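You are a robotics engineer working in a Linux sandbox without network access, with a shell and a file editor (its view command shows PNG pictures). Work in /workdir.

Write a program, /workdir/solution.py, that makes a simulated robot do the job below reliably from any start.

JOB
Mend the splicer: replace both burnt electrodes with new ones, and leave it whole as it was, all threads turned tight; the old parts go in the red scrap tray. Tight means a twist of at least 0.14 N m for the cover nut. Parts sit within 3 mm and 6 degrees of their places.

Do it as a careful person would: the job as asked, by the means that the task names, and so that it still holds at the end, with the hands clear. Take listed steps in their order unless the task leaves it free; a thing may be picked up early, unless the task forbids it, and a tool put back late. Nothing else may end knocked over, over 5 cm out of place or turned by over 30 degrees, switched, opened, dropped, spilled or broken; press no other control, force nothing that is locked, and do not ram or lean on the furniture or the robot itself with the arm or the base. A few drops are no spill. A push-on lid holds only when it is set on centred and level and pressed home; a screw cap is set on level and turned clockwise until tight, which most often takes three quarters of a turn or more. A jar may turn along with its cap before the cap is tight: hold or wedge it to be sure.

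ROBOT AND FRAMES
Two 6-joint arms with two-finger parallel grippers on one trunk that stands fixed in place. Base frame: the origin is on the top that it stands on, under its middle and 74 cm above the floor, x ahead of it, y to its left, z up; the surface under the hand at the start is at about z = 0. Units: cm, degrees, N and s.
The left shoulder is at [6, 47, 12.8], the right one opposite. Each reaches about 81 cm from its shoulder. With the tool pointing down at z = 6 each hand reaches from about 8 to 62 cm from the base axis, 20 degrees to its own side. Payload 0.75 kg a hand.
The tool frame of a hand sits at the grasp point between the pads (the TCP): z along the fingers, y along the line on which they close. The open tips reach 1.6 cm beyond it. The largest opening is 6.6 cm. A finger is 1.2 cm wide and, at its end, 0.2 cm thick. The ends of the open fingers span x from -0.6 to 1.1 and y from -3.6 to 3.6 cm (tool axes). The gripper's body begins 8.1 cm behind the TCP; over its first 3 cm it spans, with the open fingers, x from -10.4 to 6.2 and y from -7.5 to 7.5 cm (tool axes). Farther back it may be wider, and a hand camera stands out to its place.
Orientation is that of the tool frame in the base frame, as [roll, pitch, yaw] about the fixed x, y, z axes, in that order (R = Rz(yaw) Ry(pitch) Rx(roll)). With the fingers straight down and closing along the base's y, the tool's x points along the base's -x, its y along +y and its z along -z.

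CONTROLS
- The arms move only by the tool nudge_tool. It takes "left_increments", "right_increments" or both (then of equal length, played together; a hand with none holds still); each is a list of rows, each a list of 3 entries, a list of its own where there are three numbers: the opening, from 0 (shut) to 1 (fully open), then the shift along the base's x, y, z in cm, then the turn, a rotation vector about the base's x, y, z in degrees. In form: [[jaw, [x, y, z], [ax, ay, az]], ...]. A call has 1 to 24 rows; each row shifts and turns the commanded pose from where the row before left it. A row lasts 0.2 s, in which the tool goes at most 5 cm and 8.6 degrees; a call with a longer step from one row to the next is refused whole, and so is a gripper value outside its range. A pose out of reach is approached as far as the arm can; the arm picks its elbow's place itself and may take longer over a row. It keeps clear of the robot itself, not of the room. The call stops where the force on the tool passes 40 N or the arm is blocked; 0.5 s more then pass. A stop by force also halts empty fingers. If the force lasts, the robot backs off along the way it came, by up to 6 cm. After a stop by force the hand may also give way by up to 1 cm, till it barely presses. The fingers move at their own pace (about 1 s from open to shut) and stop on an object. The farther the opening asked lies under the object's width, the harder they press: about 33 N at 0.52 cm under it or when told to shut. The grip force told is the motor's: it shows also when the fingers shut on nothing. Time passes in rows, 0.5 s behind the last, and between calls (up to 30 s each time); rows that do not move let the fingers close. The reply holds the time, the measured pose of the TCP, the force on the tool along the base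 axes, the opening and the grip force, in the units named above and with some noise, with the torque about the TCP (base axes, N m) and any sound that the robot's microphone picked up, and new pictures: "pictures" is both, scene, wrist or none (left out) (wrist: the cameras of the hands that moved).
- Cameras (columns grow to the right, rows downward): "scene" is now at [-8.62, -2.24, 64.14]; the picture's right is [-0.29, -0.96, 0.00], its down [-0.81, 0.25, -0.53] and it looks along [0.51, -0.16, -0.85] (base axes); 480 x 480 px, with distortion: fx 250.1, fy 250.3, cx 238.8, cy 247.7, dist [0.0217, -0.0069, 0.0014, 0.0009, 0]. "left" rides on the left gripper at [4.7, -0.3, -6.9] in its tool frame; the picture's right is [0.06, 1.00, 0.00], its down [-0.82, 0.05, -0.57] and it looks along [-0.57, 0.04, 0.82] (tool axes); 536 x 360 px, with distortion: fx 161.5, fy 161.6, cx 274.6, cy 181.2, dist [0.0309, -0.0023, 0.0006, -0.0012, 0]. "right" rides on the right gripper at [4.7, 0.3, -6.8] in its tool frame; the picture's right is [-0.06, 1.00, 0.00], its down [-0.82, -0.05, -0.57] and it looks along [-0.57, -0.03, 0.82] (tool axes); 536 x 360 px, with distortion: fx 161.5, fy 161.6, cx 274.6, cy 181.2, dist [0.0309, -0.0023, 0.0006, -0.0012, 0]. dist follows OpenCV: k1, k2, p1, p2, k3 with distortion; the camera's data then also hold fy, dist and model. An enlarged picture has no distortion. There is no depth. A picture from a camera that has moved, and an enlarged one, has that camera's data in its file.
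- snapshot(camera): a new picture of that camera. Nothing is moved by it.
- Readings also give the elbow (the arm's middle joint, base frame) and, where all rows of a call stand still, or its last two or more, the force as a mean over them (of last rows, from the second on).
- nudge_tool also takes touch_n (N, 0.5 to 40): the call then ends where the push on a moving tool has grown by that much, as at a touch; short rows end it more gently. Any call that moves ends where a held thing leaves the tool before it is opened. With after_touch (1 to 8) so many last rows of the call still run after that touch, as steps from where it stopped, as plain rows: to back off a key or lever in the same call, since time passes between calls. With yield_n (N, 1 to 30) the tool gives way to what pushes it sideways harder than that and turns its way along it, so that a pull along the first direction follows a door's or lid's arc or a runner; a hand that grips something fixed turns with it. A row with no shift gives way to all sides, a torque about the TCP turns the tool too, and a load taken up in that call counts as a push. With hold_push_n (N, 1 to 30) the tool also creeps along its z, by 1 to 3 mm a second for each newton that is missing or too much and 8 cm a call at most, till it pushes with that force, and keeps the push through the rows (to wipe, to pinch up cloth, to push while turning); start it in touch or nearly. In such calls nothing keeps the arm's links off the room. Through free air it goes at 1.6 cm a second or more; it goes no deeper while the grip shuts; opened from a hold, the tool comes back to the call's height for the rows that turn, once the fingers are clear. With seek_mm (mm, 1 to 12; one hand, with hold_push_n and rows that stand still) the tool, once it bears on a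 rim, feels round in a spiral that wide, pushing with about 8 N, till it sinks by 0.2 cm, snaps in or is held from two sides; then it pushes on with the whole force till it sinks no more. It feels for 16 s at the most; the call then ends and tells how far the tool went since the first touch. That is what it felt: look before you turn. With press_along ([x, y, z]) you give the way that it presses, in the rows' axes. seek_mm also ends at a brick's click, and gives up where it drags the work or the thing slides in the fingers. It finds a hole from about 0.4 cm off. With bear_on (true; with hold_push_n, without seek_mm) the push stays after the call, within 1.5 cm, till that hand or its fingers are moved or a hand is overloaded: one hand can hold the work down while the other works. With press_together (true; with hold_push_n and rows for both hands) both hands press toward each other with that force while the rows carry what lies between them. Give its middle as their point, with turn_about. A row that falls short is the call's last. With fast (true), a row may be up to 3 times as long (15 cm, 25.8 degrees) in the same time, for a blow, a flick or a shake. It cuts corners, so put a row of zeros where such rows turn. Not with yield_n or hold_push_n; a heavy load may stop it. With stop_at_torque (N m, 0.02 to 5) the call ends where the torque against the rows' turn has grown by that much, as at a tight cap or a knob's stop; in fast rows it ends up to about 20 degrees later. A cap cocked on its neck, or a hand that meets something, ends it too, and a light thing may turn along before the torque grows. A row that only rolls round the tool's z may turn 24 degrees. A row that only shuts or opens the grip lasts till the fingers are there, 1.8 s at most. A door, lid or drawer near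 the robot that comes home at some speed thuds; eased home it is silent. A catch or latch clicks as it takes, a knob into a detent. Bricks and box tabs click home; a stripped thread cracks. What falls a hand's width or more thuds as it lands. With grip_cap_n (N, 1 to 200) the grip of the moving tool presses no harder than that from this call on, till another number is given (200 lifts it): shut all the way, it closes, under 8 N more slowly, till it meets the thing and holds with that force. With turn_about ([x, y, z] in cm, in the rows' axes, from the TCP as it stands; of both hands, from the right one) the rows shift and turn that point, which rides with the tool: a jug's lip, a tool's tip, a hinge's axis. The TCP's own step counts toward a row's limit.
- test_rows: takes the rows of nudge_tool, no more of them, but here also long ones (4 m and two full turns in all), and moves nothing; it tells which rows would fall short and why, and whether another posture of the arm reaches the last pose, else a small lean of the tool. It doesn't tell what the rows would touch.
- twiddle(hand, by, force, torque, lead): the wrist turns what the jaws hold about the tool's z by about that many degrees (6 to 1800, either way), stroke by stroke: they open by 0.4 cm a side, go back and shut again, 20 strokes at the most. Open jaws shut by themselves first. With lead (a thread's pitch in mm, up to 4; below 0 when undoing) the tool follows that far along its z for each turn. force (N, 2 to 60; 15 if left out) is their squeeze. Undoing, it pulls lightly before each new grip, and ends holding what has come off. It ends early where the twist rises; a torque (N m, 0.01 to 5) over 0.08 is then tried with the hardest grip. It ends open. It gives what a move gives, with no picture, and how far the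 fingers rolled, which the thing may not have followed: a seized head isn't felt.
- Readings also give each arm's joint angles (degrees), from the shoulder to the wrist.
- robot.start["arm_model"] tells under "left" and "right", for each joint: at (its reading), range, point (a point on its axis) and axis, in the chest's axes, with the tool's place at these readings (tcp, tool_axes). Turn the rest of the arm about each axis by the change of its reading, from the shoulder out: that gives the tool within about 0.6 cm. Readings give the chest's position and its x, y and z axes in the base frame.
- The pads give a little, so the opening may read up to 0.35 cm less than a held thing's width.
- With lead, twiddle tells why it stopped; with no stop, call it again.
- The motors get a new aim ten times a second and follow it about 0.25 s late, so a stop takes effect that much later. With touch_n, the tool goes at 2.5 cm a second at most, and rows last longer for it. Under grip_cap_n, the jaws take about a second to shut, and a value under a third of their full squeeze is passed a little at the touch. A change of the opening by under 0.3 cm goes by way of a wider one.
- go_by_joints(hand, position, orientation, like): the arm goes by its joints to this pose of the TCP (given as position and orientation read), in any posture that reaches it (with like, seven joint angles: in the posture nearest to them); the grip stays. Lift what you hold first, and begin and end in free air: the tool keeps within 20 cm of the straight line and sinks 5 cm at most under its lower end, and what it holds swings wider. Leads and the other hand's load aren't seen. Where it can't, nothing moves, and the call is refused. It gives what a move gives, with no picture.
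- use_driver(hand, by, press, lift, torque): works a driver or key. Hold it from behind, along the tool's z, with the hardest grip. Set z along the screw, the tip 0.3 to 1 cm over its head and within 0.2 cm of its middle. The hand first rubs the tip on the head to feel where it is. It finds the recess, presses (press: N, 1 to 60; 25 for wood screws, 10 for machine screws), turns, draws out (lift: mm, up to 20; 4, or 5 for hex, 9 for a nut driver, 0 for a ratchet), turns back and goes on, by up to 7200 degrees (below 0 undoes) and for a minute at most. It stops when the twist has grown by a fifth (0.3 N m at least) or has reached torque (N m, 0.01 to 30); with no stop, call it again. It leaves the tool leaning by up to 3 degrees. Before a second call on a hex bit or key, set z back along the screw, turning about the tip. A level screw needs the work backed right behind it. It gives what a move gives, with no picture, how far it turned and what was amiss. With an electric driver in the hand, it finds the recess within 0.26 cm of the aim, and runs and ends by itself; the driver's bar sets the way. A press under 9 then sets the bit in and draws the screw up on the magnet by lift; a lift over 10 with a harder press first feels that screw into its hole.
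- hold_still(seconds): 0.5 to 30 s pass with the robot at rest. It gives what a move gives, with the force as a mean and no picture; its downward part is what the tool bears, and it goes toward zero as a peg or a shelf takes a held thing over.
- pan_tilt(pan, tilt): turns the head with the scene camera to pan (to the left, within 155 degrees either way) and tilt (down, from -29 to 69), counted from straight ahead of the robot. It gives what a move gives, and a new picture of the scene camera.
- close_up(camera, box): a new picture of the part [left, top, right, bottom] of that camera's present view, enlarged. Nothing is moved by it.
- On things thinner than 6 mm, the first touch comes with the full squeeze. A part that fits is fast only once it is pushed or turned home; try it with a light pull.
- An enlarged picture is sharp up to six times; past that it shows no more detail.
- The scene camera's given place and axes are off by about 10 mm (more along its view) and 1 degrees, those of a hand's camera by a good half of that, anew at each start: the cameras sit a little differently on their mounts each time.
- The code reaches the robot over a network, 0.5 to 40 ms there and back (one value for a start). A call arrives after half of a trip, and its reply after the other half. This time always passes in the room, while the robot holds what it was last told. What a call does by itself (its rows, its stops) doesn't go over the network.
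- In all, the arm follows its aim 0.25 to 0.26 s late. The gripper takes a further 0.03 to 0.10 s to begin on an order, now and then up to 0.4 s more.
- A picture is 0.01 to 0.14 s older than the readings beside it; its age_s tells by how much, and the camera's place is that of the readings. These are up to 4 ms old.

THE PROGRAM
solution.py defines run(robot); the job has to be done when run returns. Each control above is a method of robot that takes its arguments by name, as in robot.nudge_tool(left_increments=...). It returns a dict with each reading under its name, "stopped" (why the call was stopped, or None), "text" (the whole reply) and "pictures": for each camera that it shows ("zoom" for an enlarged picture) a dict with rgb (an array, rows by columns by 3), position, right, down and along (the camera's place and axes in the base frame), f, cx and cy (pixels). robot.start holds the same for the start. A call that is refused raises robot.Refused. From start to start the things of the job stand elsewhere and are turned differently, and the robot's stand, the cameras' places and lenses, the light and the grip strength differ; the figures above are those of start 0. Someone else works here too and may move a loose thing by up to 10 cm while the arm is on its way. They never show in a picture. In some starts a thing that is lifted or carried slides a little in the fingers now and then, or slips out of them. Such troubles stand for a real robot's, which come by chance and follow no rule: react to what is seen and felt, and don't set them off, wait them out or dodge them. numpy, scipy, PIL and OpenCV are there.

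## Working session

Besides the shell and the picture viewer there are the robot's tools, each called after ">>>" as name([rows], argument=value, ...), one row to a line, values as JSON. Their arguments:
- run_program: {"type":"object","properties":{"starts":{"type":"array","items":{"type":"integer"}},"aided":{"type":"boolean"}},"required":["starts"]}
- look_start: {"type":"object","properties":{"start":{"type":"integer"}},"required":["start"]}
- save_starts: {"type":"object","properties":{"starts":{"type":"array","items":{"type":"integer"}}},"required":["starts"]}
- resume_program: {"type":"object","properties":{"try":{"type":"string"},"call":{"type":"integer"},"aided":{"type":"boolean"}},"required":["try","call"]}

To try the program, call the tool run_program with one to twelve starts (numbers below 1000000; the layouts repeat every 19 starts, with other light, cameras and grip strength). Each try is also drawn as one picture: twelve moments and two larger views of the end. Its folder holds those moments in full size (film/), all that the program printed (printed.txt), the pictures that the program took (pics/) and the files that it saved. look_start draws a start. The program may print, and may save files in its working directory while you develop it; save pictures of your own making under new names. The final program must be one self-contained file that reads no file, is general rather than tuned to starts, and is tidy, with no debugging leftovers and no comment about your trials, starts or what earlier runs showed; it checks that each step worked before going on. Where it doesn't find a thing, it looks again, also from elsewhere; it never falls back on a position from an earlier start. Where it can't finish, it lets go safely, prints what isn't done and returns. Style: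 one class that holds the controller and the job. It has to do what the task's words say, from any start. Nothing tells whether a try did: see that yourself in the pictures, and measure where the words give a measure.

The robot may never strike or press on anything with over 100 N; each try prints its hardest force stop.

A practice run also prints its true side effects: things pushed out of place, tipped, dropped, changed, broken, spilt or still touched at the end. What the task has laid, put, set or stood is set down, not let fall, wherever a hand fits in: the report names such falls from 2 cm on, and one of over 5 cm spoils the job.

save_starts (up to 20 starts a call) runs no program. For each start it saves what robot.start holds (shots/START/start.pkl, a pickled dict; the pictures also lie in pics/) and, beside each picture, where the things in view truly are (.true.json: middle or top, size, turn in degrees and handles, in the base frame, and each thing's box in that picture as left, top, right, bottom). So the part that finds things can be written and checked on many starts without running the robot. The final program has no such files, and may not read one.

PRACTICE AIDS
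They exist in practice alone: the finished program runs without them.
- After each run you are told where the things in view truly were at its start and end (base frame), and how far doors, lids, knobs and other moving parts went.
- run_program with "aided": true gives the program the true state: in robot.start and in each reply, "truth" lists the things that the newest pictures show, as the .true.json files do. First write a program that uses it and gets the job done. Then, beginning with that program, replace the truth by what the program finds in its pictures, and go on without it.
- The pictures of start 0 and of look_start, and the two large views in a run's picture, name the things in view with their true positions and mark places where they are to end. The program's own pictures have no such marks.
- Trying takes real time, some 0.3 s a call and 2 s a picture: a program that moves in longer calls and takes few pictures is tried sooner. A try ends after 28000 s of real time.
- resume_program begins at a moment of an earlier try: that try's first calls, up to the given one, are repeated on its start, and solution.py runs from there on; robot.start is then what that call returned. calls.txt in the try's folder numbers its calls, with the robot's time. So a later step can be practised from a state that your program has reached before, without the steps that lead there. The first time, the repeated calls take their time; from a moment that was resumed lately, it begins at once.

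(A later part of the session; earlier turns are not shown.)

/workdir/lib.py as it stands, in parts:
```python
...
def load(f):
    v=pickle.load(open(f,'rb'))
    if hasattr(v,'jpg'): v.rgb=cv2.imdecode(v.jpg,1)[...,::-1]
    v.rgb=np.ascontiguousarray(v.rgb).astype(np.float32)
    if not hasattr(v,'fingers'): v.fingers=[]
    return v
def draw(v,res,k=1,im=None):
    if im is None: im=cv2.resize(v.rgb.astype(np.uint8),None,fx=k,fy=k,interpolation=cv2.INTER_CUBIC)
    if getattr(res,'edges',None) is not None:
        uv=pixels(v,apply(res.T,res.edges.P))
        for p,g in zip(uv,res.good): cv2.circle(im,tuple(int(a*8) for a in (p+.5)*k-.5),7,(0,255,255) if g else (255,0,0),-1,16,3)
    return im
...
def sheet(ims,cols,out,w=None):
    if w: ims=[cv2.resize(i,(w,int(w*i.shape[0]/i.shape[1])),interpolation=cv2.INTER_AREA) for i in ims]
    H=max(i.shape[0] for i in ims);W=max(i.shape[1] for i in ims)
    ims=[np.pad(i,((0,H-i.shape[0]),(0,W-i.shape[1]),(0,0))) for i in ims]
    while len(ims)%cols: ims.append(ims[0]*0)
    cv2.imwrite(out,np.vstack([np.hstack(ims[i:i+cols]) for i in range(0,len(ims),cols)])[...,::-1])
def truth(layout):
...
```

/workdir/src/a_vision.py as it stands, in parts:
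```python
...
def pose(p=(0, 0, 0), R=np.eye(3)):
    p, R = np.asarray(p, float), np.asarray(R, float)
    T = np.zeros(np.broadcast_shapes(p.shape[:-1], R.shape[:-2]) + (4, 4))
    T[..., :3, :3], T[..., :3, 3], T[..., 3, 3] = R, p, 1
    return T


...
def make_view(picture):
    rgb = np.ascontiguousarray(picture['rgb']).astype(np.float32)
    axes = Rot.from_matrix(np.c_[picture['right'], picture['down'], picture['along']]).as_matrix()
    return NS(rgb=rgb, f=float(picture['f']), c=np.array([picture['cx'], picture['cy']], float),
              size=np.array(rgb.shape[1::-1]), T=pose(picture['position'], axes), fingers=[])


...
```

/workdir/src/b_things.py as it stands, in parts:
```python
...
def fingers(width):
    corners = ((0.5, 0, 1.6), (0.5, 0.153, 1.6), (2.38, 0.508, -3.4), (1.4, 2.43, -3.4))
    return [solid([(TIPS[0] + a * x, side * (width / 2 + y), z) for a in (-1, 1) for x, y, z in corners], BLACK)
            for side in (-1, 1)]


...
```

```bash
cd /workdir; cat solution.py; cat kin.py; cat t4.py; cat models.py | head -60; ls runs; ls runs/025_start19
```

```text
import sys,time,re; sys.path.insert(0,'/workdir')
from ex import *
def run(robot):
    c=Ex(robot);c.verbose=False
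    for h,a in c.arms.items():
        c.synchronise(a)
        q=inverse(a.chain,pose([34,47 if h=='left' else -47,33],DOWN),np.radians([0,0,90,0,90,0]))
        mid=q.copy();mid[[0,5]]=a.q[[0,5]]
        c.follow(a,np.vstack([np.linspace(a.q,mid,6)[1:],np.linspace(mid,q,10)[1:]]))
    a=c.arms['right'];c.grip(a,2.3);f=open('probe.txt','w')
    def test(b,r,roll,lean,z=.7):
        rows=[];last=np.array([34,-47,33.])
        for k in range(1,5):
            t=np.radians(b*k/4);n=np.array([6+28*np.cos(t),-47+28*np.sin(t),33-2*k]);rows.append([.35,(n-last).tolist(),[0,0,(b+roll)/4]]);last=n
        u=np.array([np.cos(t),np.sin(t),0]);w=np.cross([0,0,1],u)*lean
        R=turn(np.radians(w))@yawed(b+roll)@DOWN
        p=np.array([6,-47,z])+r*u-R@[PAD_X,0,1.6]
        n=p-10*R[:,2];rows.append([.35,(n-last).tolist(),w.tolist()]);rows.append([.35,(p-n).tolist(),[0,0,0]])
        t=robot.test_rows(right_increments=rows)['text']
        m=re.search(r'row (\d+): (.*?); short by ([\d.]+) cm',t); return '  .   ' if 'every' in t else '%s%s%-4.1f'%(m.group(1),m.group(2).split()[-1][0],float(m.group(3))) if m else t
    for b in(88,112):
      for r in(11,12,13,14):
        for lean in(0,15,30,45):
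            print('b',b,'r',r,'lean %2d'%lean,' '.join(test(b,r,roll,lean) for roll in(-170,-135,-90,-45,0,45,90,135)),file=f)
    f.close()
import numpy as np
from scipy.spatial.transform import Rotation as Rot
IDX=[0,1,3,4,5,6]
def rotv(v): return Rot.from_rotvec(v).as_matrix()
class Kin:
    def __init__(s,model,chest=(0,0,12.8)):
        s.at=np.radians(np.array(model['at'])[IDX]); s.rng=np.radians(np.array(model['range'])[IDX])
        s.pt=np.array(model['point'])[IDX]+chest; s.ax=np.array(model['axis'])[IDX]
        s.ax/=np.linalg.norm(s.ax,axis=1)[:,None]
        s.tcp=np.array(model['tcp'])+chest
        u,_,v=np.linalg.svd(np.array(model['tool_axes']).T); s.R=u@v
    def fk(s,q):
        R=np.eye(3);t=np.zeros(3);P=[];A=[]
        for i in range(6):
            P.append(R@s.pt[i]+t);A.append(R@s.ax[i])
            Ri=rotv(s.ax[i]*(q[i]-s.at[i]))
            t=R@(s.pt[i]-Ri@s.pt[i])+t; R=R@Ri
        p=R@s.tcp+t;P=np.array(P);A=np.array(A)
        J=np.vstack([np.cross(A,p-P).T,A.T])
        return p,R@s.R,J,P
    def ik(s,p,R,q):
        q=np.array(q,float)
        for i in range(40):
            p0,R0,J,_=s.fk(q)
            e=np.r_[p-p0,Rot.from_matrix(R@R0.T).as_rotvec()]
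            d=np.linalg.solve(J,e); m=np.abs(d).max()
            q+=d*min(1,0.3/max(m,1e-9))
            if m<1e-7:break
        return q
from dbg import *
from scipy.optimize import least_squares
import glob
def contour(v):
    g=cv2.GaussianBlur(v.rgb[...,1],(0,0),.5);k=4
    G=cv2.resize(g,None,fx=k,fy=k,interpolation=cv2.INTER_CUBIC)
    hi=cv2.dilate(G,np.ones((33,33)));lo=cv2.erode(G,np.ones((33,33)))
    m=((G<(hi+lo)/2)&(hi-lo>60)|(G<60)).astype(np.uint8)
    cs,_=cv2.findContours(m,cv2.RETR_LIST,cv2.CHAIN_APPROX_NONE)
    P=np.vstack([(c[::6,0]+.5)/k-.5 for c in cs if len(c)>600])
    return P[((P>3)&(P<v.size-4)).all(1)]
names='tw ti to fn ff fi fo k'.split();x0=[.5,.05,.2,1.05,-.9,.25,1.8,1]
def poly(x,w,s):
    tw,ti,to,fn,ff,fi,fo,k=x;g=w/2
    a=np.array([tw,s*(g+to),1.6]);b=np.array([tw,s*(g+ti),1.6]);c=np.array([-tw,s*(g+ti),1.6])
    return np.array([[fn,s*(g+fo),-1.4],a,b,c,[ff,s*(g+fi),-1.4]])
data=[]
for hi,(h,pat,ws) in enumerate((('left','fl',[6.6,4.402,2.198,.792,2.198,4.402]),('right','fr',[6.6,4.402,2.198,.792]))):
    for f,w in zip(sorted(glob.glob('runs/008_start0/%s[0-9]*.pkl'%pat)),ws):
        v=load(f[:-4],h); v.w=w; v.P=contour(v); v.hi=hi; data.append(v)
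NOM=[None,None]
for hi,sg in((0,1),(1,-1)):
    NOM[hi]=pose([4.7,-.3*sg,-6.8],Rot.from_matrix(np.array([[.06*sg,.998,0],[-.817,.049*sg,-.575],[-.574,.035*sg,.818]]).T).as_matrix())
def dist(v,x,dl,dw=0):
    T=moved(inv(NOM[v.hi]),np.array([0,0,1.6]),dl);best=np.full(len(v.P),1e9)
    for s in(-1,1):
        uv=project(v,apply(T,poly(x,v.w+dw,s)))
        for a,b in zip(uv[:-1],uv[1:]):
            t=(b-a)/np.linalg.norm(b-a);u=(v.P-a)@t;d=(v.P-a)@np.array([-t[1],t[0]])
            d=np.where((u>1)&(u<np.linalg.norm(b-a)-1),d,1e9);best=np.where(np.abs(d)<np.abs(best),d,best)
    return best
def res(x,c):
    return np.concatenate([np.clip(dist(v,x[:8],x[8+6*v.hi:][:6]),-c,c) for v in data]+[x[11:14]*300,x[17:20]*300])
x=np.r_[x0,.42,-.33,.38,0,0,0,0,0.,0,0,0,0]
# coarse for right
best=min(((np.abs(np.clip(dist(data[8],x[:8],np.array([a,b,c,0,0,0])),-8,8)).mean(),a,b,c) for a in np.arange(-.8,.8,.1) for b in np.arange(-.8,.8,.1) for c in np.arange(-.8,.8,.2)));x[14:17]=best[1:]
for c in(15,6,3,1.5):
    s=least_squares(res,x,args=(c,),loss='soft_l1',diff_step=None,x_scale=np.r_[[.1]*11,[.01]*3,[.1]*3,[.01]*3]);x=s.x
    print(dict(zip(names,x[:8].round(3).tolist())),x[8:11],np.degrees(x[11:14]),x[14:17],np.degrees(x[17:20]))
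for v in data:
    e=dist(v,x[:8],x[8+6*v.hi:][:6]);ok=np.abs(e)<1.5
    dw=min(np.arange(-.1,.1,.005),key=lambda dw:np.clip(np.abs(dist(v,x[:8],x[8+6*v.hi:][:6],dw)),0,1.5).mean())
    print(v.hi,v.w,ok.mean().round(2),e[ok].std().round(2),round(dw,3))
from vis import *
GREY,DARK,PLATE,BLUE,BRASS,GREEN=(160,163,165),(62,62,64),(88,88,88),(55,90,210),(235,190,50),(20,160,50)
STEEL,BLACK,MAT,ORANGE,WHITE=(185,185,185),(30,32,30),(65,160,115),(230,130,50),(235,235,230)
D=dict(rx=5.6,ry=5.2,rh=0.47,px=4.9,py=4.5,b0=2.27,b1=4.6,bw=0.9,bh=0.8,cx=2.69,cw=1.1,ch=1.7,
 gx0=-2.5,gx1=-1.1,gy=3.6,gh=0.95,gs=0.58,gw=0.7,gsh=0.95,gs0=0.2,nr=1.1,nh=1.6,nl=0.7,nc=0.75,
 )
def splicer(d=D):
    d=NS(**d)
    m=[box((-7,7),(-7,7),(-10,0),GREY,0),box((-d.px,d.px),(-d.py,d.py),(0,0.02),PLATE)]
    for s in(-1,1):
        m.append(box((s*d.b0,s*d.b1),(-d.bw,d.bw),(0,d.bh),BLUE))
        m.append(box((s*(d.rx-.35),s*d.rx),(-d.ry,d.ry),(0,d.rh),DARK))
        m.append(box((-d.rx,d.rx),(s*(d.ry-.35),s*d.ry),(0,d.rh),DARK))
    return m
def cover(d=D,y=0):
    d=NS(**d); return [box((-d.cx,d.cx),(y-d.cw,y+d.cw),(0,d.ch),BRASS)]
def bridge(d=D,z=0):
    d=NS(**d); return [box((d.gx0,d.gx1),(-d.gy,d.gy),(z,z+d.gh),GREEN),box((d.gx1,d.gs),(-d.gw,d.gw),(z+d.gs0,z+d.gsh),GREEN)]
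def nut(d=D,x=0,y=0,z=0,track=1):
    d=NS(**d); return [lathe(x,y,[(d.nr,z+d.nl),(d.nr,z+d.nh)],STEEL,track),lathe(x,y,[(d.nc,z),(d.nc,z+d.nl)],STEEL,track)]
PAD_X=0.3
def fingers(width,track=1.0):
    g=width/2
    return [solid([(x*a+PAD_X,s*(g+y),z) for a in(-1,1) for x,y,z in((.5,0,1.6),(.5,.153,1.6),(2.38,.508,-3.4),(1.4,2.43,-3.4))],BLACK,track) for s in(-1,1)]
def nominal(h):
    sg=1 if h=='left' else -1
    return pose([4.7,-.3*sg,-6.8],Rot.from_matrix(np.array([[.06*sg,.998,0],[-.817,.049*sg,-.575],[-.574,.035*sg,.818]]).T).as_matrix())
BROWN,SOOT,CREAM,WHITE=(170,105,70),(50,35,30),(250,250,235),(245,245,240)
def deck():
    m=splicer()
    for s in(-1,1):
        m.append(box((s*.4,s*1.7),(-.42,.42),(0,.55),CREAM))
        for a in(-1,1):
            m.append(box((a*.7,a*.9),(s*1.6,s*3.8),(0,.3),BRASS))
            m.append(box((-.9,.9),(s*2.7+a*.9,s*2.7+a*1.1),(0,.3),BRASS))
        m.append(lathe(1.8,s*2.7,[(.3,0),(.3,2.0),(.2,2.22)],STEEL,0,8))
        m.append(lathe(-1.8,s*2.7,[(.25,0),(.25,2.4),(.15,2.6)],STEEL,0,8))
    return m
def electrode(block=WHITE,needle=WHITE):
    return [box((-.6,.6),(-.8,.8),(0,1.2),block),solid([(r*np.cos(a),y,.62+r*np.sin(a)) for a in np.arange(6)*np.pi/3 for r,y in((.09,-.8),(.09,-2.05),(.04,-2.4))],needle)]
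def cover2():
    return [box((s*.97,s*2.68),(-1.1,1.1),(0,1.7),BRASS) for s in(-1,1)]+[box((-.97,.97),(-1.1,1.1),(1.3,1.7),BRASS)]
def placed(model,T):
    return [NS(**{**vars(s),'points':apply(T,s.points),'planes':s.planes@inv(T)}) for s in model]
def nut2(track=1):
    return [lathe(0,0,[(.98,1.77),(.98,1.8)],(225,225,225),track),lathe(0,0,[(1.08,.8),(1.08,1.55),(.97,1.77)],(100,100,100),0),lathe(0,0,[(.75,0),(.75,.8)],(100,100,100),0,8)]
001_start0
003_start0
004_start0
005_start0
006_start0
007_start0
008_start0
009_start0
010_start0
011_start0
012_start0
012_start3
012_start7
013_start0
013_start3
013_start7
014_start0
015_start0
016_start0
017_start0
018_start0
019_start0
020_start0
021_start0
022_start0
023_start0
024_start0
025_start19
025_start20
025_start21
025_start22
025_start23
025_start24
025_start25
025_start26
025_start27
025_start28
025_start29
025_start30
026_start31
026_start32
026_start33
026_start34
026_start35
026_start36
026_start37
027_start12
028_start2
calls.txt
f_left_15.pkl
f_left_44.pkl
f_right_15.pkl
f_right_44.pkl
film
film.png
pics
printed.txt
solution.py
whole.pkl
z0_body.pkl
z1_electrode.pkl
z2_electrode.pkl
z5_tray.pkl
```

```bash
cd /workdir; python3 -c "
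import pickle,pprint
s=pickle.load(open('shots/0/start.pkl','rb'))
print(s.keys())
pprint.pprint(s['arm_model'],width=200,compact=True)
print(s['text'][:1500])
for k,v in s['pictures'].items(): print(k,{a:b for a,b in v.items() if a!='rgb'})
"; python3 -c "
from lib import *
for l in range(19):
    t=truth(l)
    print(l,' | '.join('%s %s'%(n[:12],';'.join('%.0f,%.0f,%.1f y%s'%(*x['centre'],x.get('yaw')) for x in v[:2])) for n,v in t.items() if not any(k in n for k in('nut','cover','burnt','bridge','hood'))))
"
```

```text
dict_keys(['stopped', 'text', 't', 'left_position', 'left_orientation', 'left_ft_force', 'left_torque', 'left_gripper_width', 'left_gripper_force', 'left_joint angles', 'left_elbow', 'right_position', 'right_orientation', 'right_ft_force', 'right_torque', 'right_gripper_width', 'right_gripper_force', 'right_joint angles', 'right_elbow', 'chest position', 'chest axes', 'head pan, tilt', 'pictures', 'arm_model'])
{'left': {'at': [52.74, 22.85, 0.0, 51.06, 0.08, 107.1, 52.45],
          'axis': [[0.0, 0.0, -1.0], [0.7959, 0.6055, 0.0], [0.0, 0.0, 0.0], [0.7959, 0.6055, 0.0], [-0.5817, 0.7647, -0.2773], [0.7961, 0.6052, -0.0014], [0.0117, -0.0131, 0.9998]],
          'point': [[6.0, 47.0, -4.8], [6.0, 47.0, 0.0], [6.0, 47.0, 0.0], [16.38, 33.36, 25.34], [28.01, 18.07, 30.88], [33.83, 10.42, 33.66], [33.7, 10.56, 23.18]],
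          'range': [[-175.0, 175.0], [-104.0, 70.0], [0.0, 0.0], [2.0, 178.0], [-175.0, 175.0], [-105.0, 126.0], [-175.0, 175.0]],
          'slides': [False, False, False, False, False, False, False],
          'tcp': [33.6, 10.68, 13.68],
          'tool_axes': [[-0.9999, 0.0046, 0.0109], [0.0047, 0.9999, 0.0131], [-0.0109, 0.0131, -0.9999]]},
 'right': {'at': [49.71, 3.1, 0.0, 78.86, 0.06, 98.69, 49.42],
           'axis': [[0.0, 0.0, 1.0], [-0.7628, 0.6466, 0.0], [0.0, 0.0, 0.0], [-0.7628, 0.6466, 0.0], [0.6403, 0.7553, 0.1399], [-0.7629, 0.6465, 0.001], [-0.0081, -0.008, -0.9999]],
           'point': [[6.0, -47.0, -4.8], [6.0, -47.0, 0.0], [6.0, -47.0, 0.0], [10.89, -41.23, 29.64], [23.7, -26.12, 32.44], [30.1, -18.57, 33.83], [30.02, -18.65, 23.36]],
           'range': [[-175.0, 175.0], [-104.0, 70.0], [0.0, 0.0], [2.0, 178.0], [-175.0, 175.0], [-105.0, 126.0], [-175.0, 175.0]],
           'slides': [False, False, False, False, False, False, False],
           'tcp': [29.95, -18.73, 13.86],
           'tool_axes': [[-1.0, -0.0045, 0.0073], [-0.0045, 1.0, -0.0079], [-0.0073, -0.008, -0.9999]]}}
t: 0.0
left_position: [33.6, 10.67, 26.5]
left_orientation: [179.3, -0.6, 179.7]
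left_ft_force: [0.1, 0.8, -0.2]
left_torque: [-0.02, -0.04, 0.01]
left_gripper_width: 6.6
left_gripper_force: 0.1
left_joint angles: [52.7, 22.8, 0.0, 51.1, 0.1, 107.1, 52.5]
left_elbow: [16.41, 33.39, 38.08]
right_position: [29.97, -18.73, 26.65]
right_orientation: [-179.5, -0.4, -179.7]
right_ft_force: [0.0, 0.0, -0.4]
right_torque: [-0.02, 0.0, -0.01]
right_gripper_width: 6.6
right_gripper_force: 0.1
right_joint angles: [49.7, 3.1, 0.0, 78.9, 0.1, 98.7, 49.4]
right_elbow: [10.9, -41.2, 42.4]
chest position: [0.0, 0.01, 12.8]
chest axes: [[1.0, 0.0, 0.0], [0.0, 1.0, 0.0], [0.0, 0.0, 1.0]]
head pan, tilt: [-16.9, 57.8]
scene {'position': array([-8.62, -2.24, 64.14]), 'right': array([-0.2912, -0.9567,  0.    ]), 'down': array([-0.8094,  0.2463, -0.5331]), 'along': array([ 0.51  , -0.1552, -0.8461]), 'f': 250.1, 'cx': 238.8, 'cy': 247.7, 'fy': 250.3, 'dist': array([ 0.0217, -0.0069,  0.0014,  0.0009,  0.    ]), 'model': 'radial', 'age_s': 0.037}
right {'position': array([ 25.23, -18.43,  33.53]), 'right': array([ 0.0555,  0.9984, -0.0088]), 'down': array([ 0.8207, -0.0406,  0.5698]), 'along': array([ 0.5686, -0.0389, -0.8217]), 'f': 161.5, 'cx': 274.6, 'cy': 181.2, 'fy': 161.6, 'dist': array([ 0.0309, -0.0023,  0.0006, -0.0012,  0.    ]), 'model': 'radial', 'age_s': 0.027}
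left {'position': array([28.95, 10.31, 33.32]), 'right': array([-0.0548,  0.9984,  0.013 ]), 'down': array([0.8227, 0.0378, 0.5671]), 'along': array([ 0.5657,  0.0418, -0.8236]), 'f': 161.5, 'cx': 274.6, 'cy': 181.2, 'fy': 161.6, 'dist': array([ 0.0309, -0.0023,  0.0006, -0.0012,  0.    ]), 'model': 'radial', 'age_s': 0.02}
0 splicer body 19,2,6.3 y-89.0 | new electrod 12,-16,0.6 y-150.0;25,-9,0.6 y-50.0 | leaflet 40,-13,13.3 y-91.0 | red scrap tr 20,-27,1.3 y-90.0 | electrode ho 6,-24,0.5 y-90.0
1 splicer body 19,-8,6.3 y-99.0 | new electrod 8,-20,0.6 y-98.0;2,-11,0.6 y139.0 | red scrap tr 18,-27,1.3 y-76.0 | electrode ho 6,-28,0.5 y-90.0 | leaflet 44,-5,13.3 y-94.0
2 splicer body 16,-3,6.3 y-88.0 | new electrod 8,-22,1.2 y24.0;7,-35,0.6 y37.0 | leaflet 45,-6,13.3 y-84.0 | red scrap tr 20,-27,1.3 y-90.0 | electrode ho 6,-23,0.5 y-57.0
3 splicer body 15,-5,6.3 y83.0 | new electrod 27,27,0.6 y71.0;7,8,1.2 y104.0 | electrode ho 11,9,0.5 y87.0 | red scrap tr 6,22,1.3 y90.0
4 splicer body 16,5,6.3 y-75.0 | new electrod -2,-34,0.6 y149.0;-7,-26,0.6 y25.0 | leaflet 40,0,13.3 y-94.0 | red scrap tr 16,-18,1.3 y62.0 | electrode ho 1,-24,0.5 y-90.0
5 splicer body 17,3,6.3 y-34.0 | new electrod 9,-35,0.6 y145.0;-2,-36,0.6 y145.0 | leaflet 41,-14,13.3 y-90.0 | red scrap tr 20,-19,1.3 y3.0 | electrode ho 6,-24,0.5 y-90.0
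6 splicer body 17,-5,6.3 y-101.0 | new electrod -2,-30,0.6 y-141.0;12,-21,0.6 y-16.0 | red scrap tr 20,-27,1.3 y-90.0 | electrode ho 6,-24,0.5 y-90.0
7 splicer body 19,-9,6.3 y-107.0 | new electrod -0,-36,0.6 y75.0;1,-24,0.6 y175.0 | red scrap tr 20,-32,1.3 y-90.0 | leaflet 47,-12,13.3 y-94.0 | electrode ho 6,-28,0.5 y-90.0
8 splicer body 16,5,6.3 y-81.0 | new electrod 8,-11,0.6 y175.0;8,-32,0.6 y51.0 | leaflet 42,-16,13.3 y-86.0 | red scrap tr 20,-27,1.3 y-90.0 | electrode ho 6,-24,0.5 y-90.0
9 splicer body 18,-4,6.3 y-58.0 | new electrod 4,-31,0.6 y-97.0;-2,-23,0.6 y115.0 | leaflet 47,-11,13.3 y-83.0 | red scrap tr 19,-22,1.3 y167.0 | electrode ho 6,-24,0.5 y-90.0
10 splicer body 23,8,6.3 y90.0 | new electrod 32,25,0.6 y-78.0;6,8,0.6 y162.0 | electrode ho 24,24,0.5 y90.0 | red scrap tr 10,27,1.3 y90.0
11 splicer body 14,-6,6.3 y-97.0 | new electrod 6,-26,0.6 y141.0;-4,-10,0.6 y-63.0 | red scrap tr 14,-22,1.3 y-90.0
12 splicer body 41,-13,6.3 y101.0 | new electrod 40,11,0.6 y-1.0;48,10,0.6 y50.0 | leaflet 17,-14,13.3 y86.0 | red scrap tr 36,22,1.3 y90.0 | electrode ho 49,18,0.5 y90.0
13 splicer body 21,6,6.3 y-81.0 | new electrod 9,-8,0.6 y-4.0;26,-26,0.6 y-52.0 | leaflet 49,-13,13.3 y-87.0 | red scrap tr 19,-13,1.3 y-160.0 | electrode ho 6,-24,0.5 y-90.0
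14 splicer body 18,-4,6.3 y-106.0 | new electrod 11,-31,0.6 y-115.0;3,-14,0.6 y47.0 | red scrap tr 20,-27,1.3 y-90.0 | leaflet 44,-4,13.3 y-108.0 | electrode ho 6,-24,0.5 y-90.0
15 splicer body 21,-2,6.3 y144.0 | new electrod 30,34,0.6 y-155.0;32,25,0.6 y-6.0 | electrode ho 24,24,0.5 y90.0 | red scrap tr 10,27,1.3 y90.0
16 splicer body 19,-13,6.3 y60.0 | new electrod 2,9,0.6 y27.0;14,3,0.6 y81.0 | electrode ho 19,18,0.5 y90.0
17 splicer body 17,-3,6.3 y106.0 | new electrod 17,30,0.6 y63.0;12,27,0.6 y163.0 | electrode ho 19,18,0.5 y90.0 | red scrap tr 7,16,1.3 y-115.0
18 splicer body 16,-7,6.3 y-65.0 | new electrod 3,-33,0.6 y0.0;7,7,0.6 y63.0 | red scrap tr 20,-27,1.3 y-90.0 | leaflet 49,-9,13.3 y-82.0 | electrode ho 6,-24,0.5 y-90.0
```

```bash
cd /workdir; cat > t15.py <<'E'
from lib import *
def nominal(h):
    sg=1 if h=='left' else -1
    return pose([4.7,-.3*sg,-6.8],Rot.from_matrix(np.array([[.06*sg,.998,0],[-.817,.049*sg,-.575],[-.574,.035*sg,.818]]).T).as_matrix())
ims=[]
for d in ['runs/025_start19','runs/025_start23','runs/026_start37']:
    for h in('left','right'):
        for w in(44,15):
            v=load(f'{d}/f_{h}_{w}.pkl');v.T=nominal(h)
            r=fit(v,fingers(w/10),np.eye(4),[],(.4,.4,.6,.6),TIPS,GREY)
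            ims.append(draw(v,r,1));print(v.size,v.f,getattr(v,'width',None),r.quality)
sheet(ims,3,'pics/m_f1.png',640)
E
python3 t15.py; cat runs/025_start19/solution.py
```

```text
[536 357] 479.4 4.41 0.39939024390243905
[536 357] 479.4 1.5 0.6579925650557621
[536 357] 479.4 4.41 0.5931558935361216
[536 357] 479.4 1.5 0.8174904942965779
[536 357] 479.4 4.39 0.8461538461538461
[536 357] 479.4 1.49 0.6926070038910506
[536 357] 479.4 4.39 0.5683760683760684
[536 357] 479.4 1.49 0.7777777777777778
[536 357] 479.4 4.39 0.30935251798561153
[536 357] 479.4 1.5 0.33725490196078434
[536 357] 479.4 4.39 0.9030837004405287
[536 357] 479.4 1.5 0.8727272727272727
import sys,time; sys.path.insert(0,'/workdir')
from ex import *
def run(robot):
    c=Ex(robot);c.verbose=False
    def save(name,reply,**kw):
        p=reply['pictures']['zoom'];v=make_view(p);v.rgb=v.rgb.astype(np.uint8);v.truth=reply.get('truth');vars(v).update(kw);pickle.dump(v,open(name+'.pkl','wb'));return v
    for h,a in c.arms.items():
        c.synchronise(a)
        q=inverse(a.chain,pose([34,47 if h=='left' else -47,33],DOWN),np.radians([0,0,90,0,90,0]))
        mid=q.copy();mid[[0,5]]=a.q[[0,5]]
        c.follow(a,np.vstack([np.linspace(a.q,mid,6)[1:],np.linspace(mid,q,10)[1:]]));c.show(a)
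    robot.pan_tilt(pan=0,tilt=69)
    v=save('whole',robot.close_up(camera='scene',box=[0,0,480,480]))
    for k,t in enumerate(v.truth):
        if t['name'] in('new electrode','electrode holder','splicer body','red scrap tray') and 'centre' in t:
            uv=project(v,apply(inv(v.T),t['centre']));r=40 if 'elec' in t['name'] else 70
            uv=np.clip(uv,r,480-r)
            save('z%d_%s'%(k,t['name'].split()[-1]),robot.close_up(camera='scene',box=[int(uv[0]-r),int(uv[1]-r),int(uv[0]+r),int(uv[1]+r)]),thing=t)
    for h,a in c.arms.items():
        for w in (4.4,1.5):
            c.grip(a,w);c.send(a,[a.aim]);save('f_%s_%d'%(h,w*10),robot.close_up(camera=h,box=[180,110,360,231]),width=a.width,ask=w,read=a.read)
    a=c.arms['right']
    r=robot.test_rows(right_increments=[[1,[-28,10,0],[0,0,0]],[1,[0,0,-31],[0,0,0]],[1,[0,0,0],[0,0,90]],[1,[0,0,0],[0,0,80]]]);print({k:v for k,v in r.items() if k!='pictures'})
    r=robot.test_rows(right_increments=[[1,[-10,20,0],[0,0,0]],[1,[0,0,-10],[0,0,0]]]);print({k:v for k,v in r.items() if k!='pictures'})
```

View /workdir/pics/m_f1.png

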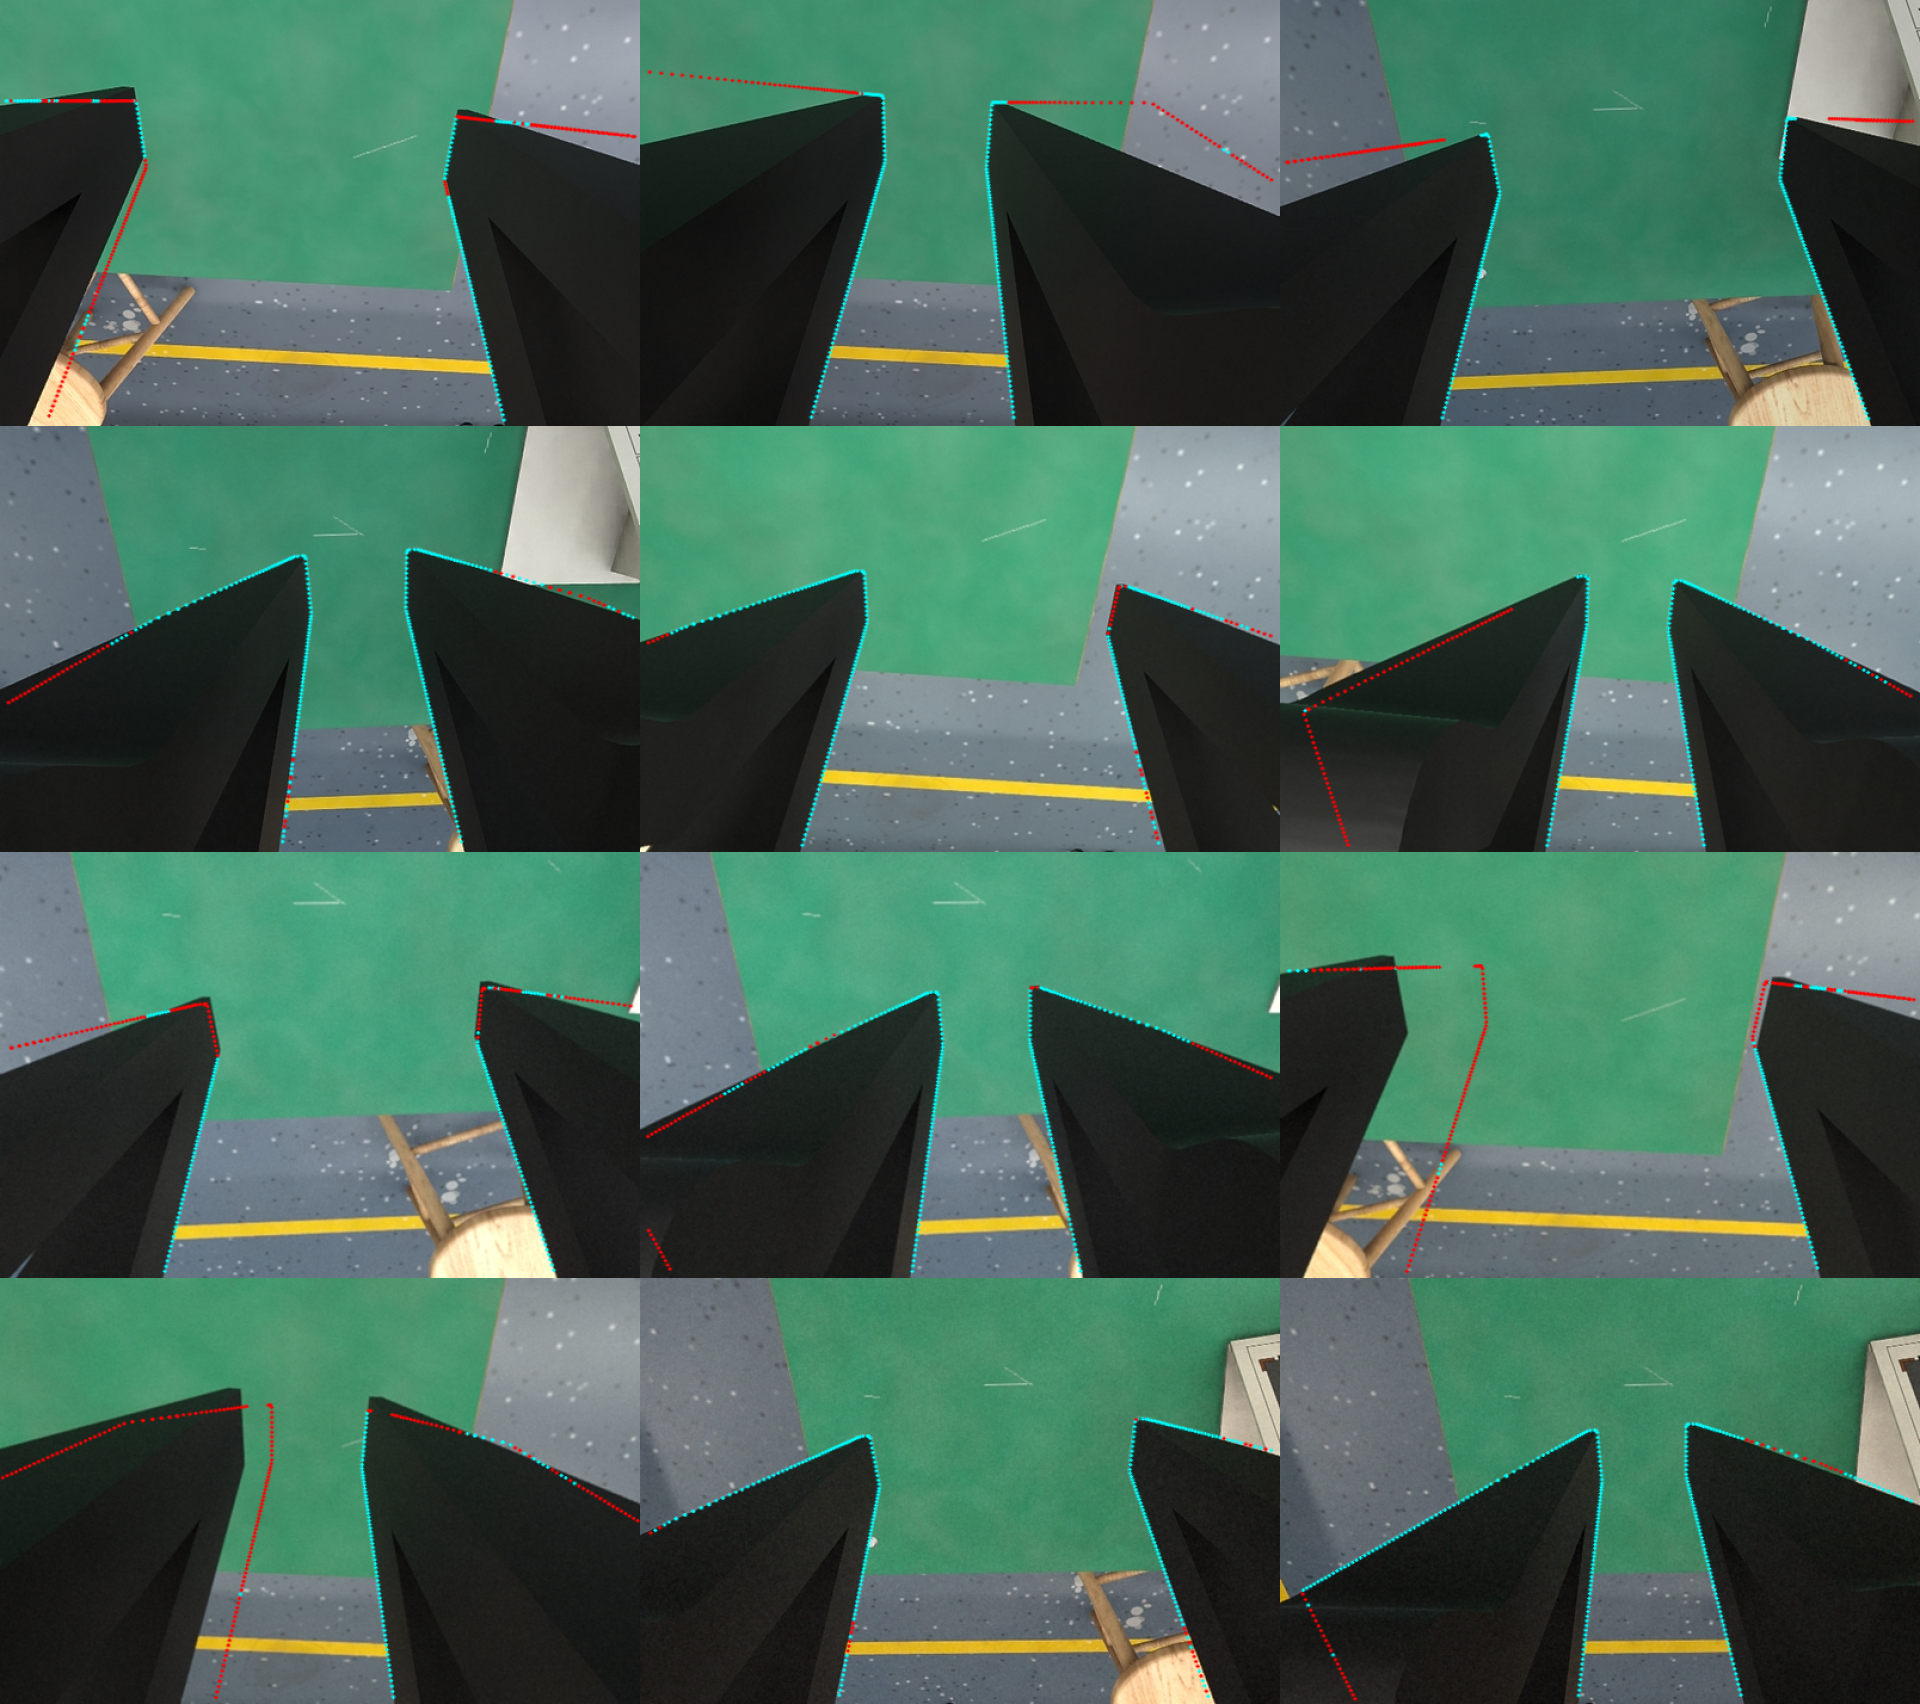

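```bash
cd /workdir; cat > t15.py <<'E'
from lib import *
for d in sorted(glob.glob('runs/02[56]_start*'))[:8]+['runs/026_start37']:
    for h in('left','right'):
        v=load(f'{d}/f_{h}_44.pkl');M=inv(v.read)@v.T
        print(d[-2:],h[0],M[:3,3],M[:3,0],M[:3,2],v.f,v.c)
E
python3 t15.py
```

```text
19 l [ 4.71 -0.29 -6.78] [ 0.06  1.   -0.  ] [-0.57  0.03  0.82] 479.4 [280.7 210.1]
19 r [ 4.73  0.34 -6.8 ] [-0.06  1.   -0.  ] [-0.57 -0.03  0.82] 479.4 [280.7 210.1]
20 l [ 4.73 -0.27 -6.77] [0.06 1.   0.  ] [-0.57  0.03  0.82] 479.4 [280.7 210.1]
20 r [ 4.81  0.32 -6.83] [-0.06  1.    0.  ] [-0.57 -0.04  0.82] 479.4 [280.7 210.1]
21 l [ 4.7  -0.33 -6.78] [ 0.06  1.   -0.  ] [-0.57  0.04  0.82] 479.4 [280.7 210.1]
21 r [ 4.74  0.22 -6.83] [-0.06  1.   -0.  ] [-0.57 -0.03  0.82] 479.4 [280.7 210.1]
22 l [ 4.69 -0.32 -6.8 ] [ 0.06  1.   -0.  ] [-0.57  0.03  0.82] 479.4 [280.7 210.1]
22 r [ 4.72  0.21 -6.81] [-0.06  1.    0.  ] [-0.57 -0.03  0.82] 479.4 [280.7 210.1]
23 l [ 4.69 -0.26 -6.78] [ 0.06  1.   -0.  ] [-0.57  0.04  0.82] 479.4 [280.7 210.1]
23 r [ 4.66  0.32 -6.8 ] [-0.06  1.    0.  ] [-0.57 -0.03  0.82] 479.4 [280.7 210.1]
24 l [ 4.72 -0.31 -6.76] [ 0.06  1.   -0.  ] [-0.57  0.04  0.82] 479.4 [280.7 210.1]
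24 r [ 4.8   0.32 -6.8 ] [-0.06  1.   -0.  ] [-0.58 -0.03  0.82] 479.4 [280.7 210.1]
25 l [ 4.69 -0.25 -6.78] [ 0.06  1.   -0.  ] [-0.57  0.03  0.82] 479.4 [280.7 210.1]
25 r [ 4.64  0.32 -6.83] [-0.06  1.   -0.  ] [-0.57 -0.04  0.82] 479.4 [280.7 210.1]
26 l [ 4.71 -0.29 -6.76] [ 0.06  1.   -0.  ] [-0.57  0.03  0.82] 479.4 [280.7 210.1]
26 r [ 4.79  0.27 -6.83] [-0.06  1.   -0.  ] [-0.57 -0.03  0.82] 479.4 [280.7 210.1]
37 l [ 4.71 -0.28 -6.79] [ 0.06  1.   -0.  ] [-0.58  0.04  0.82] 479.4 [280.7 210.1]
37 r [ 4.61  0.31 -6.81] [-0.06  1.   -0.  ] [-0.57 -0.03  0.82] 479.4 [280.7 210.1]
```

```bash
cd /workdir; cat > t15.py <<'E'
from lib import *
np.set_printoptions(precision=3)
for d in sorted(glob.glob('runs/02[56]_start*'))[:6]+['runs/026_start37']:
    for h in('left','right'):
        o=[]
        for w in (44,15):
            v=load(f'{d}/f_{h}_{w}.pkl');M=inv(v.read)@v.T;o+=[M[:3,3],v.read[:3,3]]
        print(d[-2:],h[0],*o)
for l in range(6):
    s=pickle.load(open(f'shots/{l}/start.pkl','rb'))
    for h in('left','right'):
        T=pose(s[h+'_position'],Rot.from_euler('xyz',s[h+'_orientation'],degrees=True).as_matrix())
        print(l,h[0],(inv(T)@make_view(s['pictures'][h]).T)[:3,3],s[h+'_position'],s['arm_model'][h]['tcp'],s['chest position'],s['arm_model'][h]['point'][1])
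E
python3 t15.py; head -30 runs/025_start19/calls.txt; grep -l "close_up" runs/00*/solution.py | head -3; cat runs/001_start0/printed.txt | head -60
```

```text
19 l [ 4.708 -0.286 -6.779] [34.04 46.91 33.02] [ 4.698 -0.286 -6.769] [34.04 46.91 33.04]
19 r [ 4.731  0.336 -6.802] [ 33.9  -46.99  32.99] [ 4.731  0.326 -6.802] [ 33.9  -46.99  32.99]
20 l [ 4.732 -0.274 -6.771] [34.07 46.99 32.96] [ 4.732 -0.274 -6.771] [34.05 46.99 32.98]
20 r [ 4.813  0.319 -6.835] [ 33.84 -47.08  33.09] [ 4.803  0.309 -6.835] [ 33.84 -47.08  33.09]
21 l [ 4.697 -0.328 -6.778] [34.17 46.98 33.08] [ 4.709 -0.328 -6.769] [34.15 46.98 33.08]
21 r [ 4.739  0.217 -6.83 ] [ 34.06 -46.98  33.  ] [ 4.709  0.225 -6.84 ] [ 34.02 -46.99  33.01]
22 l [ 4.692 -0.32  -6.802] [33.96 47.02 32.94] [ 4.734 -0.28  -6.794] [33.97 47.   32.97]
22 r [ 4.723  0.21  -6.813] [ 34.15 -47.17  32.91] [ 4.72  0.22 -6.84] [ 34.2  -47.17  32.88]
23 l [ 4.689 -0.262 -6.778] [34.09 47.1  32.97] [ 4.689 -0.262 -6.778] [34.08 47.1  32.97]
23 r [ 4.655  0.322 -6.804] [ 33.81 -47.    33.16] [ 4.653  0.322 -6.803] [ 33.83 -47.    33.17]
24 l [ 4.72 -0.31 -6.76] [34.   47.12 33.07] [ 4.72 -0.3  -6.76] [33.99 47.13 33.07]
24 r [ 4.799  0.325 -6.801] [ 34.13 -46.96  33.15] [ 4.799  0.325 -6.801] [ 34.12 -46.96  33.13]
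37 l [ 4.71  -0.283 -6.789] [33.98 47.02 33.06] [ 4.698 -0.293 -6.797] [33.98 47.03 33.07]
37 r [ 4.609  0.306 -6.808] [ 34.06 -46.99  33.05] [ 4.619  0.306 -6.808] [ 34.05 -46.99  33.05]
0 l [ 4.719 -0.302 -6.775] [33.6, 10.67, 26.5] [33.6, 10.68, 13.68] [0.0, 0.01, 12.8] [6.0, 47.0, 0.0]
0 r [ 4.786  0.265 -6.849] [29.97, -18.73, 26.65] [29.95, -18.73, 13.86] [0.0, 0.01, 12.8] [6.0, -47.0, 0.0]
1 l [ 4.711 -0.274 -6.802] [30.09, 47.03, 32.5] [30.08, 47.05, 19.72] [-0.01, -0.02, 12.8] [6.0, 47.0, 0.0]
1 r [ 4.749  0.319 -6.822] [26.32, -32.58, 36.08] [26.33, -32.57, 23.27] [-0.01, -0.02, 12.8] [6.0, -47.0, 0.0]
2 l [ 4.688 -0.287 -6.805] [28.67, 2.94, 26.42] [28.68, 2.93, 13.63] [0.01, -0.02, 12.81] [6.0, 47.0, 0.0]
2 r [ 4.673  0.206 -6.836] [32.11, -26.79, 26.61] [32.1, -26.8, 13.81] [0.01, -0.02, 12.81] [6.0, -47.0, 0.0]
3 l [ 4.696 -0.289 -6.812] [28.07, 6.6, 26.52] [28.06, 6.61, 13.72] [0.01, -0.0, 12.8] [6.0, 47.0, 0.0]
3 r [ 4.637  0.262 -6.852] [30.14, -18.42, 31.03] [30.15, -18.4, 18.23] [0.01, -0.0, 12.8] [6.0, -47.0, 0.0]
4 l [ 4.674 -0.263 -6.779] [30.44, 17.93, 26.63] [30.45, 17.95, 13.82] [0.01, -0.0, 12.79] [6.0, 47.0, 0.0]
4 r [ 4.737  0.223 -6.811] [28.05, -6.72, 26.46] [28.07, -6.71, 13.66] [0.01, -0.0, 12.79] [6.0, -47.0, 0.0]
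5 l [ 4.728 -0.273 -6.803] [32.3, 14.29, 26.53] [32.29, 14.29, 13.74] [-0.01, -0.01, 12.79] [6.0, 47.0, 0.0]
5 r [ 4.658  0.258 -6.873] [32.98, -12.67, 26.51] [32.97, -12.66, 13.72] [-0.01, -0.01, 12.79] [6.0, -47.0, 0.0]
1 0.8 s go_by_joints
2 4.3 s nudge_tool
3 5.0 s go_by_joints
4 8.5 s nudge_tool
5 9.7 s pan_tilt
6 9.7 s close_up
7 9.8 s close_up
8 9.8 s close_up
9 9.8 s close_up
10 9.8 s close_up
11 11.0 s nudge_tool
12 11.7 s nudge_tool
13 11.7 s close_up
14 12.8 s nudge_tool
15 13.5 s nudge_tool
16 13.6 s close_up
17 14.5 s nudge_tool
18 15.2 s nudge_tool
19 15.2 s close_up
20 16.3 s nudge_tool
21 17.1 s nudge_tool
22 17.1 s close_up
23 17.1 s test_rows
24 17.1 s test_rows
runs/001_start0/solution.py
runs/003_start0/solution.py
stopped : None
text : t: 0.0
left_position: [33.6, 10.67, 26.5]
left_orientation: [179.3, -0.6, 179.7]
left_ft_force: [0.1, 0.8, -0.2]
left_torque: [-0.02, -0.04, 0.01]
left_gripper_width: 6.6
left_gripper_force: 0.1
left_joint angles: [52.7, 22.8, 0.0, 51.1, 0.1, 107.1, 52.5]
left_elbow: [16.41, 33.39, 38.08]
right_position: [29.97, -18.73, 26.65]
right_orientation: [-179.5, -0.4, -179.7]
right_ft_force: [0.0, 0.0, -0.4]
right_torque: [-0.02, 0.0, -0.01]
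right_gripper_width: 6.6
right_gripper_force: 0.1
right_joint angles: [49.7, 3.1, 0.0, 78.9, 0.1, 98.7, 49.4]
right_elbow: [10.9, -41.2, 42.4]
chest position: [0.0, 0.01, 12.8]
chest axes: [[1.0, 0.0, 0.0], [0.0, 1.0, 0.0], [0.0, 0.0, 1.0]]
head pan, tilt: [-16.9, 57.8]
t : 0.0
left_position : [33.6, 10.67, 26.5]
left_orientation : [179.3, -0.6, 179.7]
left_ft_force : [0.1, 0.8, -0.2]
left_torque : [-0.02, -0.04, 0.01]
left_gripper_width : 6.6
left_gripper_force : 0.1
left_joint angles : [52.7, 22.8, 0.0, 51.1, 0.1, 107.1, 52.5]
left_elbow : [16.41, 33.39, 38.08]
right_position : [29.97, -18.73, 26.65]
right_orientation : [-179.5, -0.4, -179.7]
right_ft_force : [0.0, 0.0, -0.4]
right_torque : [-0.02, 0.0, -0.01]
right_gripper_width : 6.6
right_gripper_force : 0.1
right_joint angles : [49.7, 3.1, 0.0, 78.9, 0.1, 98.7, 49.4]
right_elbow : [10.9, -41.2, 42.4]
chest position : [0.0, 0.01, 12.8]
chest axes : [[1.0, 0.0, 0.0], [0.0, 1.0, 0.0], [0.0, 0.0, 1.0]]
head pan, tilt : [-16.9, 57.8]
truth : [{'name': 'splicer body', 'centre': [18.7, 2.2, 6.3], 'size': [14.8, 15.0, 12.6], 'yaw': -89.0, 'tilt': 0, 'foot_top_z': [0.0, 12.6]}, {'name': 'new electrode', 'centre': [11.6, -15.7, 0.6], 'size': [1.2, 3.2, 1.2], 'yaw': -150.0, 'tilt': 0, 'foot_top_z': [0.0, 1.2]}, {'name': 'new electrode', 'centre': [24.8, -9.0, 0.6], 'size': [1.2, 3.2, 1.2], 'yaw': -50.0, 'tilt': 0, 'foot_top_z': [0.0, 1.2]}, {'name': 'wind hood', 'centre': [18.8, 2.2, 12.9], 'size': [10.4, 9.6, 5.7], 'yaw': -89.0, 'tilt': 0, 'foot_top_z': [10.0, 15.7]}, {'name': 'red scrap tray', 'top': [19.5, -27.0, 0.4], 'size': [11.4, 8.4], 'yaw': -90.0}, {'name': 'leaflet', 'centre': [39.8, -12.6, 13.3], 'size': [42.0, 19.3, 26.5], 'yaw': -91.0, 'tilt': 0, 'foot_top_z': [0.0, 26.5]}, {'name': 'red scrap tray', 'centre': [19.5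, -27.0, 1.3], 'size': [12.0, 9.0, 2.5], 'yaw': -90.0, 'tilt': 0, 'foot_top_z': [0.0, 2.5]}, {'name': 'electrode holder', 'centre': [6.0, -23.5, 0.5], 'size': [8.0, 7.2, 1.0], 'yaw': -90.0, 'tilt': 0, 'foot_top_z': [0.0, 1.0]}]
arm_model : {'left': {'at': [52.74, 22.85, 0.0, 51.06, 0.08, 107.1, 52.45], 'range': [[-175.0, 175.0], [-104.0, 70.0], [0.0, 0.0], [2.0, 178.0], [-175.0, 175.0], [-105.0, 126.0], [-175.0, 175.0]], 'point': [[6.0, 47.0, -4.8], [6.0, 47.0, 0.0], [6.0, 47.0, 0.0], [16.38, 33.36, 25.34], [28.01, 18.07, 30.88], [33.83, 10.42, 33.66], [33.7, 10.56, 23.18]], 'axis': [[0.0, 0.0, -1.0], [0.7959, 0.6055, 0.0], [0.0, 0.0, 0.0], [0.7959, 0.6055, 0.0], [-0.5817, 0.7647, -0.2773], [0.7961, 0.6052, -0.0014], [0.0117, -0.0131, 0.9998]], 'slides': [False, False, False, False, False, False, False], 'tcp': [33.6, 10.68, 13.68], 'tool_axes': [[-0.9999, 0.0046, 0.0109], [0.0047, 0.9999, 0.0131], [-0.0109, 0.0131, -0.9999]]}, 'right': {'at': [49.71, 3.1, 0.0, 78.86, 0.06, 98.69, 49.42], 'range': [[-175.0, 175.0], [-104.0, 70.0], [0.0, 0.0], [2.0, 178.0], [-175.0, 175.0], [-105.0, 126.0], [-175.0, 175.0]], 'point': [[6.0, -47.0, -4.8], [6.0, -47.0, 0.0], [6.0, -47.0, 0.0], [10.89, -41.23, 29.64], [23.7, -26.12, 32.44], [30.1, -18.57, 33.83], [30.02, -18.65, 23.36]], 'axis': [[0.0, 0.0, 1.0], [-0.7628, 0.6466, 0.0], [0.0, 0.0, 0.0], [-0.7628, 0.6466, 0.0], [0.6403, 0.7553, 0.1399], [-0.7629, 0.6465, 0.001], [-0.0081, -0.008, -0.9999]], 'slides': [False, False, False, False, False, False, False], 'tcp': [29.95, -18.73, 13.86], 'tool_axes': [[-1.0, -0.0045, 0.0073], [-0.0045, 1.0, -0.0079], [-0.0073, -0.008, -0.9999]]}}
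leaf {'position': array([-8.62, -2.24, 64.14]), 'right': array([-0.2912, -0.9567,  0.    ]), 'down': array([-0.8094,  0.2463, -0.5331]), 'along': array([ 0.51  , -0.1552, -0.8461]), 'f': 668.9, 'cx': 276.9, 'cy': 393.4, 'age_s': 0.044, 'rgb': (480, 480, 3)}
spl {'position': array([-8.62, -2.24, 64.14]), 'right': array([-0.2912, -0.9567,  0.    ]), 'down': array([-0.8094,  0.2463, -0.5331]), 'along': array([ 0.51  , -0.1552, -0.8461]), 'f': 1201.9, 'cx': 450.1, 'cy': 38.0, 'age_s': 0.047, 'rgb': (480, 480, 3)}
oth {'position': array([-8.62, -2.24, 64.14]), 'right': array([-0.2912, -0.9567,  0.    ]), 'down': array([-0.8094,  0.2463, -0.5331]), 'along': array([ 0.51  , -0.1552, -0.8461]), 'f': 1205.9, 'cx': -29.6, 'cy': 61.0, 'age_s': 0.049, 'rgb': (480, 480, 3)}
```

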